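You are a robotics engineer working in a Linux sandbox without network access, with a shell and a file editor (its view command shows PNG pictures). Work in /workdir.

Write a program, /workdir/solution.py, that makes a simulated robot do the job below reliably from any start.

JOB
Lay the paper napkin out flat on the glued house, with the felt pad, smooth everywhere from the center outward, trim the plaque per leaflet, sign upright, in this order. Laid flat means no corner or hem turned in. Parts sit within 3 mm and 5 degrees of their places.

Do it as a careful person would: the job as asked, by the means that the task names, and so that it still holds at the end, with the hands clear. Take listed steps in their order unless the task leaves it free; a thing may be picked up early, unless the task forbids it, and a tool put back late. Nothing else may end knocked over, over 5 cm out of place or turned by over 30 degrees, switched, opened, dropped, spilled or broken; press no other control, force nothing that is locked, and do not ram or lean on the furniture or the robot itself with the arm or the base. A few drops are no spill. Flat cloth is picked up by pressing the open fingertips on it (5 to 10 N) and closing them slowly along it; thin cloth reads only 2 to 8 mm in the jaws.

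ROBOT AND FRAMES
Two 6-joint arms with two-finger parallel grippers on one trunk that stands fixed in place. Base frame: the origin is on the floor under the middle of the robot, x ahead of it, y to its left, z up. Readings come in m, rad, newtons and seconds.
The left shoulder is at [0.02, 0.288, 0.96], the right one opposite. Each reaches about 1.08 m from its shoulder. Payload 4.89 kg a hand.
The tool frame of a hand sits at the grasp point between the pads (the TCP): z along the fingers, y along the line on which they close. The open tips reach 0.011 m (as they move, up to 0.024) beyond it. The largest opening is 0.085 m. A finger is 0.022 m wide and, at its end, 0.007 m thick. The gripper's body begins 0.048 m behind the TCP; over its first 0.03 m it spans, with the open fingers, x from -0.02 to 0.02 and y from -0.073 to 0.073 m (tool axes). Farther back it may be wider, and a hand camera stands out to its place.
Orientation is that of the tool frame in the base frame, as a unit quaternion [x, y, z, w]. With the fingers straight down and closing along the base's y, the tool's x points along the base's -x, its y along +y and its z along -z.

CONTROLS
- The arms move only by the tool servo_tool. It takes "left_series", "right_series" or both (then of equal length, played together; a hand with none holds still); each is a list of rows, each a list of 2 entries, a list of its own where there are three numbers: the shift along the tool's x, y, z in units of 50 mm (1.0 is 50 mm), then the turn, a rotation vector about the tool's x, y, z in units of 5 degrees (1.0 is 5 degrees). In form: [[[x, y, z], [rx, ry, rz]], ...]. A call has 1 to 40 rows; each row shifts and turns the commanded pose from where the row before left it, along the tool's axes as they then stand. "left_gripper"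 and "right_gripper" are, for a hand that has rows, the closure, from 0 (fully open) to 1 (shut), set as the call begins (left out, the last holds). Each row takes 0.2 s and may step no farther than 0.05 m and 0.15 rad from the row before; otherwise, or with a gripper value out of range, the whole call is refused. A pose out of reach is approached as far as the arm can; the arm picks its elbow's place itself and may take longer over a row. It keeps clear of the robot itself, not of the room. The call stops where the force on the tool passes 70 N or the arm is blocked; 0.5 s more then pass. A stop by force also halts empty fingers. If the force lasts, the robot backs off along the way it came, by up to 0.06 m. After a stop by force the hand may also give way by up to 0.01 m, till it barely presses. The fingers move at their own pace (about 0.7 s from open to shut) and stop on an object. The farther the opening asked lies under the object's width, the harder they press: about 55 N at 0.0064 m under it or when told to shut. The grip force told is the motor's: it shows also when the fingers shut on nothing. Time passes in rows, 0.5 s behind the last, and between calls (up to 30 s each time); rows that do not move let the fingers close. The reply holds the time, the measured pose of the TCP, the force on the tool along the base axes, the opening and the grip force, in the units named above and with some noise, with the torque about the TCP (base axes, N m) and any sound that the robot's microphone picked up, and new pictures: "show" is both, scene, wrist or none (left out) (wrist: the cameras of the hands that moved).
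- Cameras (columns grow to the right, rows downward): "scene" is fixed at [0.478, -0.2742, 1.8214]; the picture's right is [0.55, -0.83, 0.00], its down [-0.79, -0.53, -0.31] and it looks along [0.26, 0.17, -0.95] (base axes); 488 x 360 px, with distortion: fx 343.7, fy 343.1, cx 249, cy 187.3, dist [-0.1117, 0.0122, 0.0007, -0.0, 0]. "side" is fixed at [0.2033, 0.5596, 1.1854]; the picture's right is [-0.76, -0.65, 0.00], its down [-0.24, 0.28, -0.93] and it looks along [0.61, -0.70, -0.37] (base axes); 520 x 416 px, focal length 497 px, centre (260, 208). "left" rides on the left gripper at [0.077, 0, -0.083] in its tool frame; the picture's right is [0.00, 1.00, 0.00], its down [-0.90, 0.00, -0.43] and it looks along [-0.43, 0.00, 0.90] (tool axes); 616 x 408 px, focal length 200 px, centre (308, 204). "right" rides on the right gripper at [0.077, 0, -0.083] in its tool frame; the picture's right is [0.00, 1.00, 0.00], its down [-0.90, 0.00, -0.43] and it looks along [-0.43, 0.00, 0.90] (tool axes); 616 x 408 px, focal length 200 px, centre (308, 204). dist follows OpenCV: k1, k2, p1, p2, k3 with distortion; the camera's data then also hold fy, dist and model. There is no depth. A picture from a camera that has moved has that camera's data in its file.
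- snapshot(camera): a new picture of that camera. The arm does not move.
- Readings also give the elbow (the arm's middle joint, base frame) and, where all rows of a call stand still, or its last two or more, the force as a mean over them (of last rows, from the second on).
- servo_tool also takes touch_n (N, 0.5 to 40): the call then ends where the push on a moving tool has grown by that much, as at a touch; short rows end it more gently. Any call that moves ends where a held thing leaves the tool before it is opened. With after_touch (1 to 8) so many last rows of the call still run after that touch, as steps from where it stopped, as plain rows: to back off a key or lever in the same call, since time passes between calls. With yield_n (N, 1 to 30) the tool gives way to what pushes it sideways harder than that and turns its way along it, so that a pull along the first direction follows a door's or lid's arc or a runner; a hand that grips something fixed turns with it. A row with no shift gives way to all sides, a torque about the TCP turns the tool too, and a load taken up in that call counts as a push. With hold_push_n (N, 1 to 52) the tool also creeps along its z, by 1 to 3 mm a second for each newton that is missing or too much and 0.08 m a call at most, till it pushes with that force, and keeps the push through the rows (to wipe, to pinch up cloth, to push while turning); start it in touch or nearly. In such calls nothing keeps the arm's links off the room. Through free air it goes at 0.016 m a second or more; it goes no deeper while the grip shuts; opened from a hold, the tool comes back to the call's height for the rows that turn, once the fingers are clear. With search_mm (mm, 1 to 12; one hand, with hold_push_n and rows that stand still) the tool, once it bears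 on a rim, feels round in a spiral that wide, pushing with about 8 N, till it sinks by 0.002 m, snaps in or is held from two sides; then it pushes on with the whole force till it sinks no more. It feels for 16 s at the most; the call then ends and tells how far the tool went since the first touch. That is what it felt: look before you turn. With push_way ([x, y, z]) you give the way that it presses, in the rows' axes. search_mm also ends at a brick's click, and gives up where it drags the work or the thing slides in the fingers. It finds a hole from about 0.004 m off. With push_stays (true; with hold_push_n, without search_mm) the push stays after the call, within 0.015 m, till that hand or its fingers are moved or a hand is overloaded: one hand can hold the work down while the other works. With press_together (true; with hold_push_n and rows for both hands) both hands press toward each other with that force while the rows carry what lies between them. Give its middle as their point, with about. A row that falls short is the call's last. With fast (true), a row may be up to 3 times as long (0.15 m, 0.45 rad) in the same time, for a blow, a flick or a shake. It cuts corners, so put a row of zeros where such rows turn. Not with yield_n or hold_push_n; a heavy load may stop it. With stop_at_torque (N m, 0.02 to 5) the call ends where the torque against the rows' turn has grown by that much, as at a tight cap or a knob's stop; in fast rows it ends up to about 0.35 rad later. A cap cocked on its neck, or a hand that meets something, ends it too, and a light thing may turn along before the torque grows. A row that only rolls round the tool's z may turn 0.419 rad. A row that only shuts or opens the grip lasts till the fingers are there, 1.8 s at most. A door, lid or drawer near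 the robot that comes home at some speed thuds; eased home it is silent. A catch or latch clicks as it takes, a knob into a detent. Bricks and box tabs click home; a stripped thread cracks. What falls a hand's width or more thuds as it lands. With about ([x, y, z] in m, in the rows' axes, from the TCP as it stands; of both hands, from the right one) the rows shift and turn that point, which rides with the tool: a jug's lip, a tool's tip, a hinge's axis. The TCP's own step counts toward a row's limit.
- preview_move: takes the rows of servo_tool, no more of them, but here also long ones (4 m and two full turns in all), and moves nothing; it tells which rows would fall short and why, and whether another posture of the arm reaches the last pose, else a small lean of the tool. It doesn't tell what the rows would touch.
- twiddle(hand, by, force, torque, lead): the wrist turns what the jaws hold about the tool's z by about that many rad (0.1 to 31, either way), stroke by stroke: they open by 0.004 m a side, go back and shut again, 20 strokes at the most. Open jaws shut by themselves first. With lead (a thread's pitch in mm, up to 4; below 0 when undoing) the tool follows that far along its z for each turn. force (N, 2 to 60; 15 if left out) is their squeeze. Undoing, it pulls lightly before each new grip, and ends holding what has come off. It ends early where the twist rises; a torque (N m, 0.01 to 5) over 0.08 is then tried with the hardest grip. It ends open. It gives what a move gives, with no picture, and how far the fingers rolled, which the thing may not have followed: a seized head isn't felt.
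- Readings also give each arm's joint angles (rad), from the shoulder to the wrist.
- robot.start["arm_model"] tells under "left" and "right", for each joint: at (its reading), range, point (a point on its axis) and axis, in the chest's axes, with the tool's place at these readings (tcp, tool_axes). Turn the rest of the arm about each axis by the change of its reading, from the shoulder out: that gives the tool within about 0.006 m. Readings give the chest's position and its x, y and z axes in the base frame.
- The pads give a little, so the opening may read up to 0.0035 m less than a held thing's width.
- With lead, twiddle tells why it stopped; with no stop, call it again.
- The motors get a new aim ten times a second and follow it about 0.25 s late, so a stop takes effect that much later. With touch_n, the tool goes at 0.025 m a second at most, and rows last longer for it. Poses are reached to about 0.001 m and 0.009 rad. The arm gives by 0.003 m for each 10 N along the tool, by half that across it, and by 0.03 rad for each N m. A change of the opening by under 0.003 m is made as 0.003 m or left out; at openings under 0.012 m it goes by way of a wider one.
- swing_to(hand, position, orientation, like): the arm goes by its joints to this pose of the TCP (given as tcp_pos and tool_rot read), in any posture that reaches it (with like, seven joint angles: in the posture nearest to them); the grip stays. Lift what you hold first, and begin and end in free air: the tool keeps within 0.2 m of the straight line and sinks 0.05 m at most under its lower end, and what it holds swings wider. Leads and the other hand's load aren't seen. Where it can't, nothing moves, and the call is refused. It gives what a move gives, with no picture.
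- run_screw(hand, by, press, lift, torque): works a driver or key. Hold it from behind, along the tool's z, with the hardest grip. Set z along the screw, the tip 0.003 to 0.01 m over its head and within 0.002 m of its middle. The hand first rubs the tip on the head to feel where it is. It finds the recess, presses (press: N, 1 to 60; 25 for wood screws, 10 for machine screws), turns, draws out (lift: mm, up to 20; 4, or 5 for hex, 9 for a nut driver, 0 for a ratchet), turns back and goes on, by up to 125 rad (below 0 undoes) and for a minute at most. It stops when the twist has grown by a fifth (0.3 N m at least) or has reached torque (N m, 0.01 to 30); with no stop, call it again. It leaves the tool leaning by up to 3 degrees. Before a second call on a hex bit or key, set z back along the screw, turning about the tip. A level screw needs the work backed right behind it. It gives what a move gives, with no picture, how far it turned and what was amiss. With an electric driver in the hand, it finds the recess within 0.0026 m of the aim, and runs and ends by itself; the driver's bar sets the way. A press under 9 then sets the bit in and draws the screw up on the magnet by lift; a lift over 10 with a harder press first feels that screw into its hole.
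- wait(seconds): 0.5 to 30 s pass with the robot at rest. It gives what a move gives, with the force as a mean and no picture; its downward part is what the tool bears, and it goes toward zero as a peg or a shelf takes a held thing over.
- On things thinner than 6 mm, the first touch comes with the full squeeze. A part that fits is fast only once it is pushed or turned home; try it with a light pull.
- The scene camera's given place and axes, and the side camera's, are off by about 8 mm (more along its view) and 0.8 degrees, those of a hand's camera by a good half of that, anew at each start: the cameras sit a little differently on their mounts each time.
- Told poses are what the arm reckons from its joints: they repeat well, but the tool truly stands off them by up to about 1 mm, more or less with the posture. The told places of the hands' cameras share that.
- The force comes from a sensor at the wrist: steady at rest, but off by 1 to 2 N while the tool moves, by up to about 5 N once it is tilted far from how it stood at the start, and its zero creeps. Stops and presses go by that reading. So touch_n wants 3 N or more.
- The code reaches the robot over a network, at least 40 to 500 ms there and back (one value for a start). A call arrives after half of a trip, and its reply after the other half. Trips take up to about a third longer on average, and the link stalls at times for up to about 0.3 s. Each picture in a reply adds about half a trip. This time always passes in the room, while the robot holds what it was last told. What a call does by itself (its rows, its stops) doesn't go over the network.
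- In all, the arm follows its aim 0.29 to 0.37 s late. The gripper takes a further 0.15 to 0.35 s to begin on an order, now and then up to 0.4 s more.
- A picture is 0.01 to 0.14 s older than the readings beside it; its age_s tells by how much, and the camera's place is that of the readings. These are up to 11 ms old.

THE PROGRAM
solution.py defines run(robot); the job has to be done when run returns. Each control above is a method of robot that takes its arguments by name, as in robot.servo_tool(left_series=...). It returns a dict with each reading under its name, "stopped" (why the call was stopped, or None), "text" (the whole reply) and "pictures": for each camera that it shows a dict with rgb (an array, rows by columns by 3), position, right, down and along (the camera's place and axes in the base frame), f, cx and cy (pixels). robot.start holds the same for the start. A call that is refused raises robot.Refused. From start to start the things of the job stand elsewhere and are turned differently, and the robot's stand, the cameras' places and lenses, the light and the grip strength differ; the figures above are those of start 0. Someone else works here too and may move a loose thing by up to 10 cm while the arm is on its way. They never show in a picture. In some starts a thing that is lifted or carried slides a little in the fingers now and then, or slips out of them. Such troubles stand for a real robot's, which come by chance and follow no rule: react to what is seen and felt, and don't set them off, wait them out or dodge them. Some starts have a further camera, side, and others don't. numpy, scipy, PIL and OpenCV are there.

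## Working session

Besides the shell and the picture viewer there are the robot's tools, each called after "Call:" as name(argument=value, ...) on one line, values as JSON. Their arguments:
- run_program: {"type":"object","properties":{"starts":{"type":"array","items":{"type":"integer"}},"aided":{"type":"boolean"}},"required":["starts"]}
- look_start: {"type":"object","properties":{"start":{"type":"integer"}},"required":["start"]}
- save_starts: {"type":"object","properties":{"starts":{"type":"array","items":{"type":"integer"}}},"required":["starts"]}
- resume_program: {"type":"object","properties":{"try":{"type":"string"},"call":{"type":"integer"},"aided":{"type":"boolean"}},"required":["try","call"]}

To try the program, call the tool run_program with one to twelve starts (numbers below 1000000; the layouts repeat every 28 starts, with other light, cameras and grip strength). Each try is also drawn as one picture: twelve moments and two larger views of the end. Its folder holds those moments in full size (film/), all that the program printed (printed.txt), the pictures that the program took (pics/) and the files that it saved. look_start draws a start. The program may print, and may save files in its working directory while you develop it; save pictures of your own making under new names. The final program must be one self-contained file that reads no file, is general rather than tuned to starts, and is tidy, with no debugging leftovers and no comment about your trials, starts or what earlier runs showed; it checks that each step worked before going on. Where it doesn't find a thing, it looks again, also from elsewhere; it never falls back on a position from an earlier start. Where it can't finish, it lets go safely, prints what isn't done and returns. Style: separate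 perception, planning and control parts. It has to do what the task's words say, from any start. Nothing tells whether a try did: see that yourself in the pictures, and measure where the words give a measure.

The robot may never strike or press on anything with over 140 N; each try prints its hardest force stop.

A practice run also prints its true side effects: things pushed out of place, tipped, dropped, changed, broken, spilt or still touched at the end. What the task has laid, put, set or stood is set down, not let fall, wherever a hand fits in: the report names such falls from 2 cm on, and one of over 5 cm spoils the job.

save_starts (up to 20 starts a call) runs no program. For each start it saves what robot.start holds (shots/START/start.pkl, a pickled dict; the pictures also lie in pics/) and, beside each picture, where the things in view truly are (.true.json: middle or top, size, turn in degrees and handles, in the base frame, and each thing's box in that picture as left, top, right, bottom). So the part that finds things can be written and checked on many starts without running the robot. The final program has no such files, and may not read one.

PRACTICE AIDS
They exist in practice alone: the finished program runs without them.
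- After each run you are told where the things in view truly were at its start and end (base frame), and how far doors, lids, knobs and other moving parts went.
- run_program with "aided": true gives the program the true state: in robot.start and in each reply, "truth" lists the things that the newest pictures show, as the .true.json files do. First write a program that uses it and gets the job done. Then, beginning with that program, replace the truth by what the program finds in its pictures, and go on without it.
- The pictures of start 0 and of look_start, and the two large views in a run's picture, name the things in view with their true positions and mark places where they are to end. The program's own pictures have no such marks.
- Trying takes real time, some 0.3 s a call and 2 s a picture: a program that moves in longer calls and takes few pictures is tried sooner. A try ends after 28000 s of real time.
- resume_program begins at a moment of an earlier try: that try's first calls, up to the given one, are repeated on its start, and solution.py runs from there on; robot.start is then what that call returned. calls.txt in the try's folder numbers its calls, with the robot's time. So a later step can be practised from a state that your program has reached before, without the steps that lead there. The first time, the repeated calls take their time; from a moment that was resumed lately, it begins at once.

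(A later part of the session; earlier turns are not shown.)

View /workdir/v/b.png

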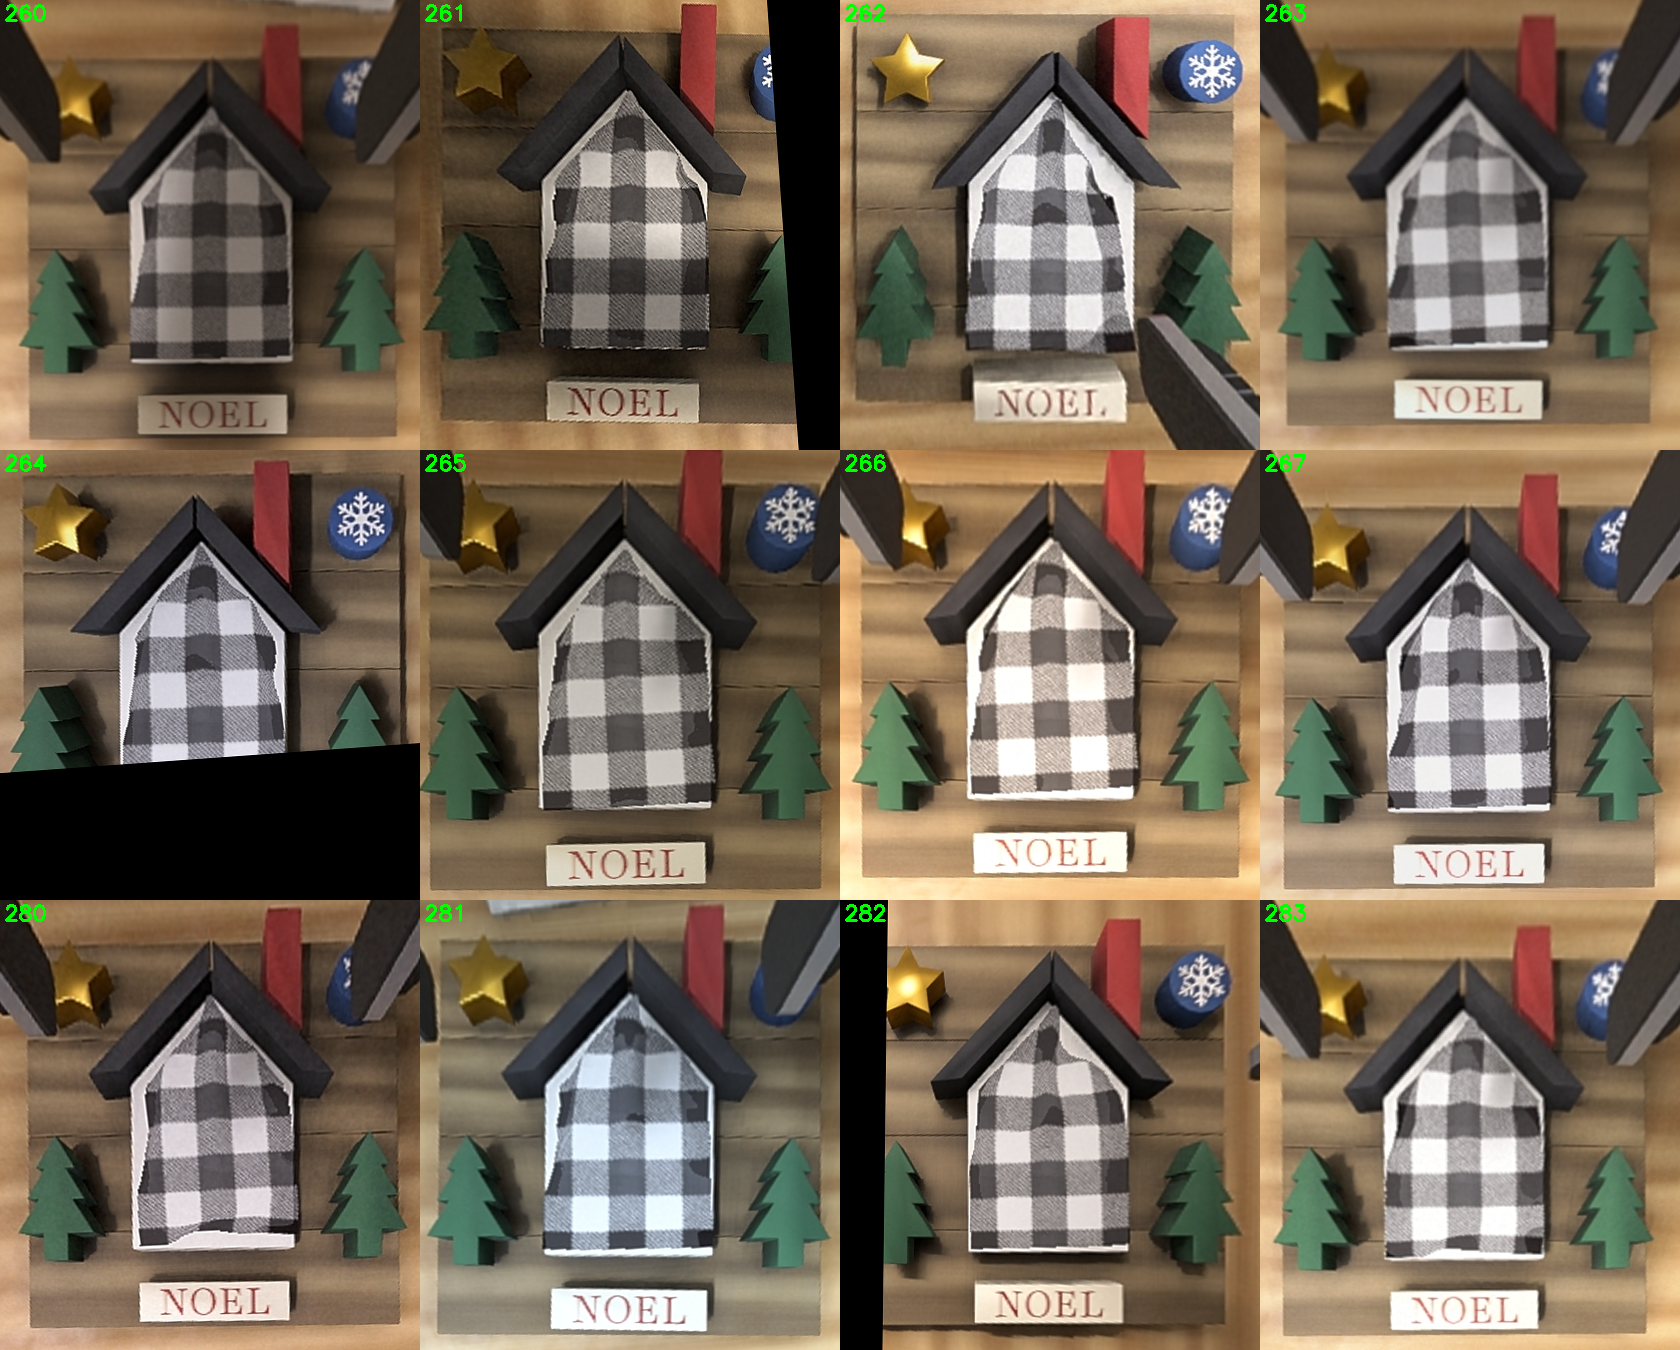

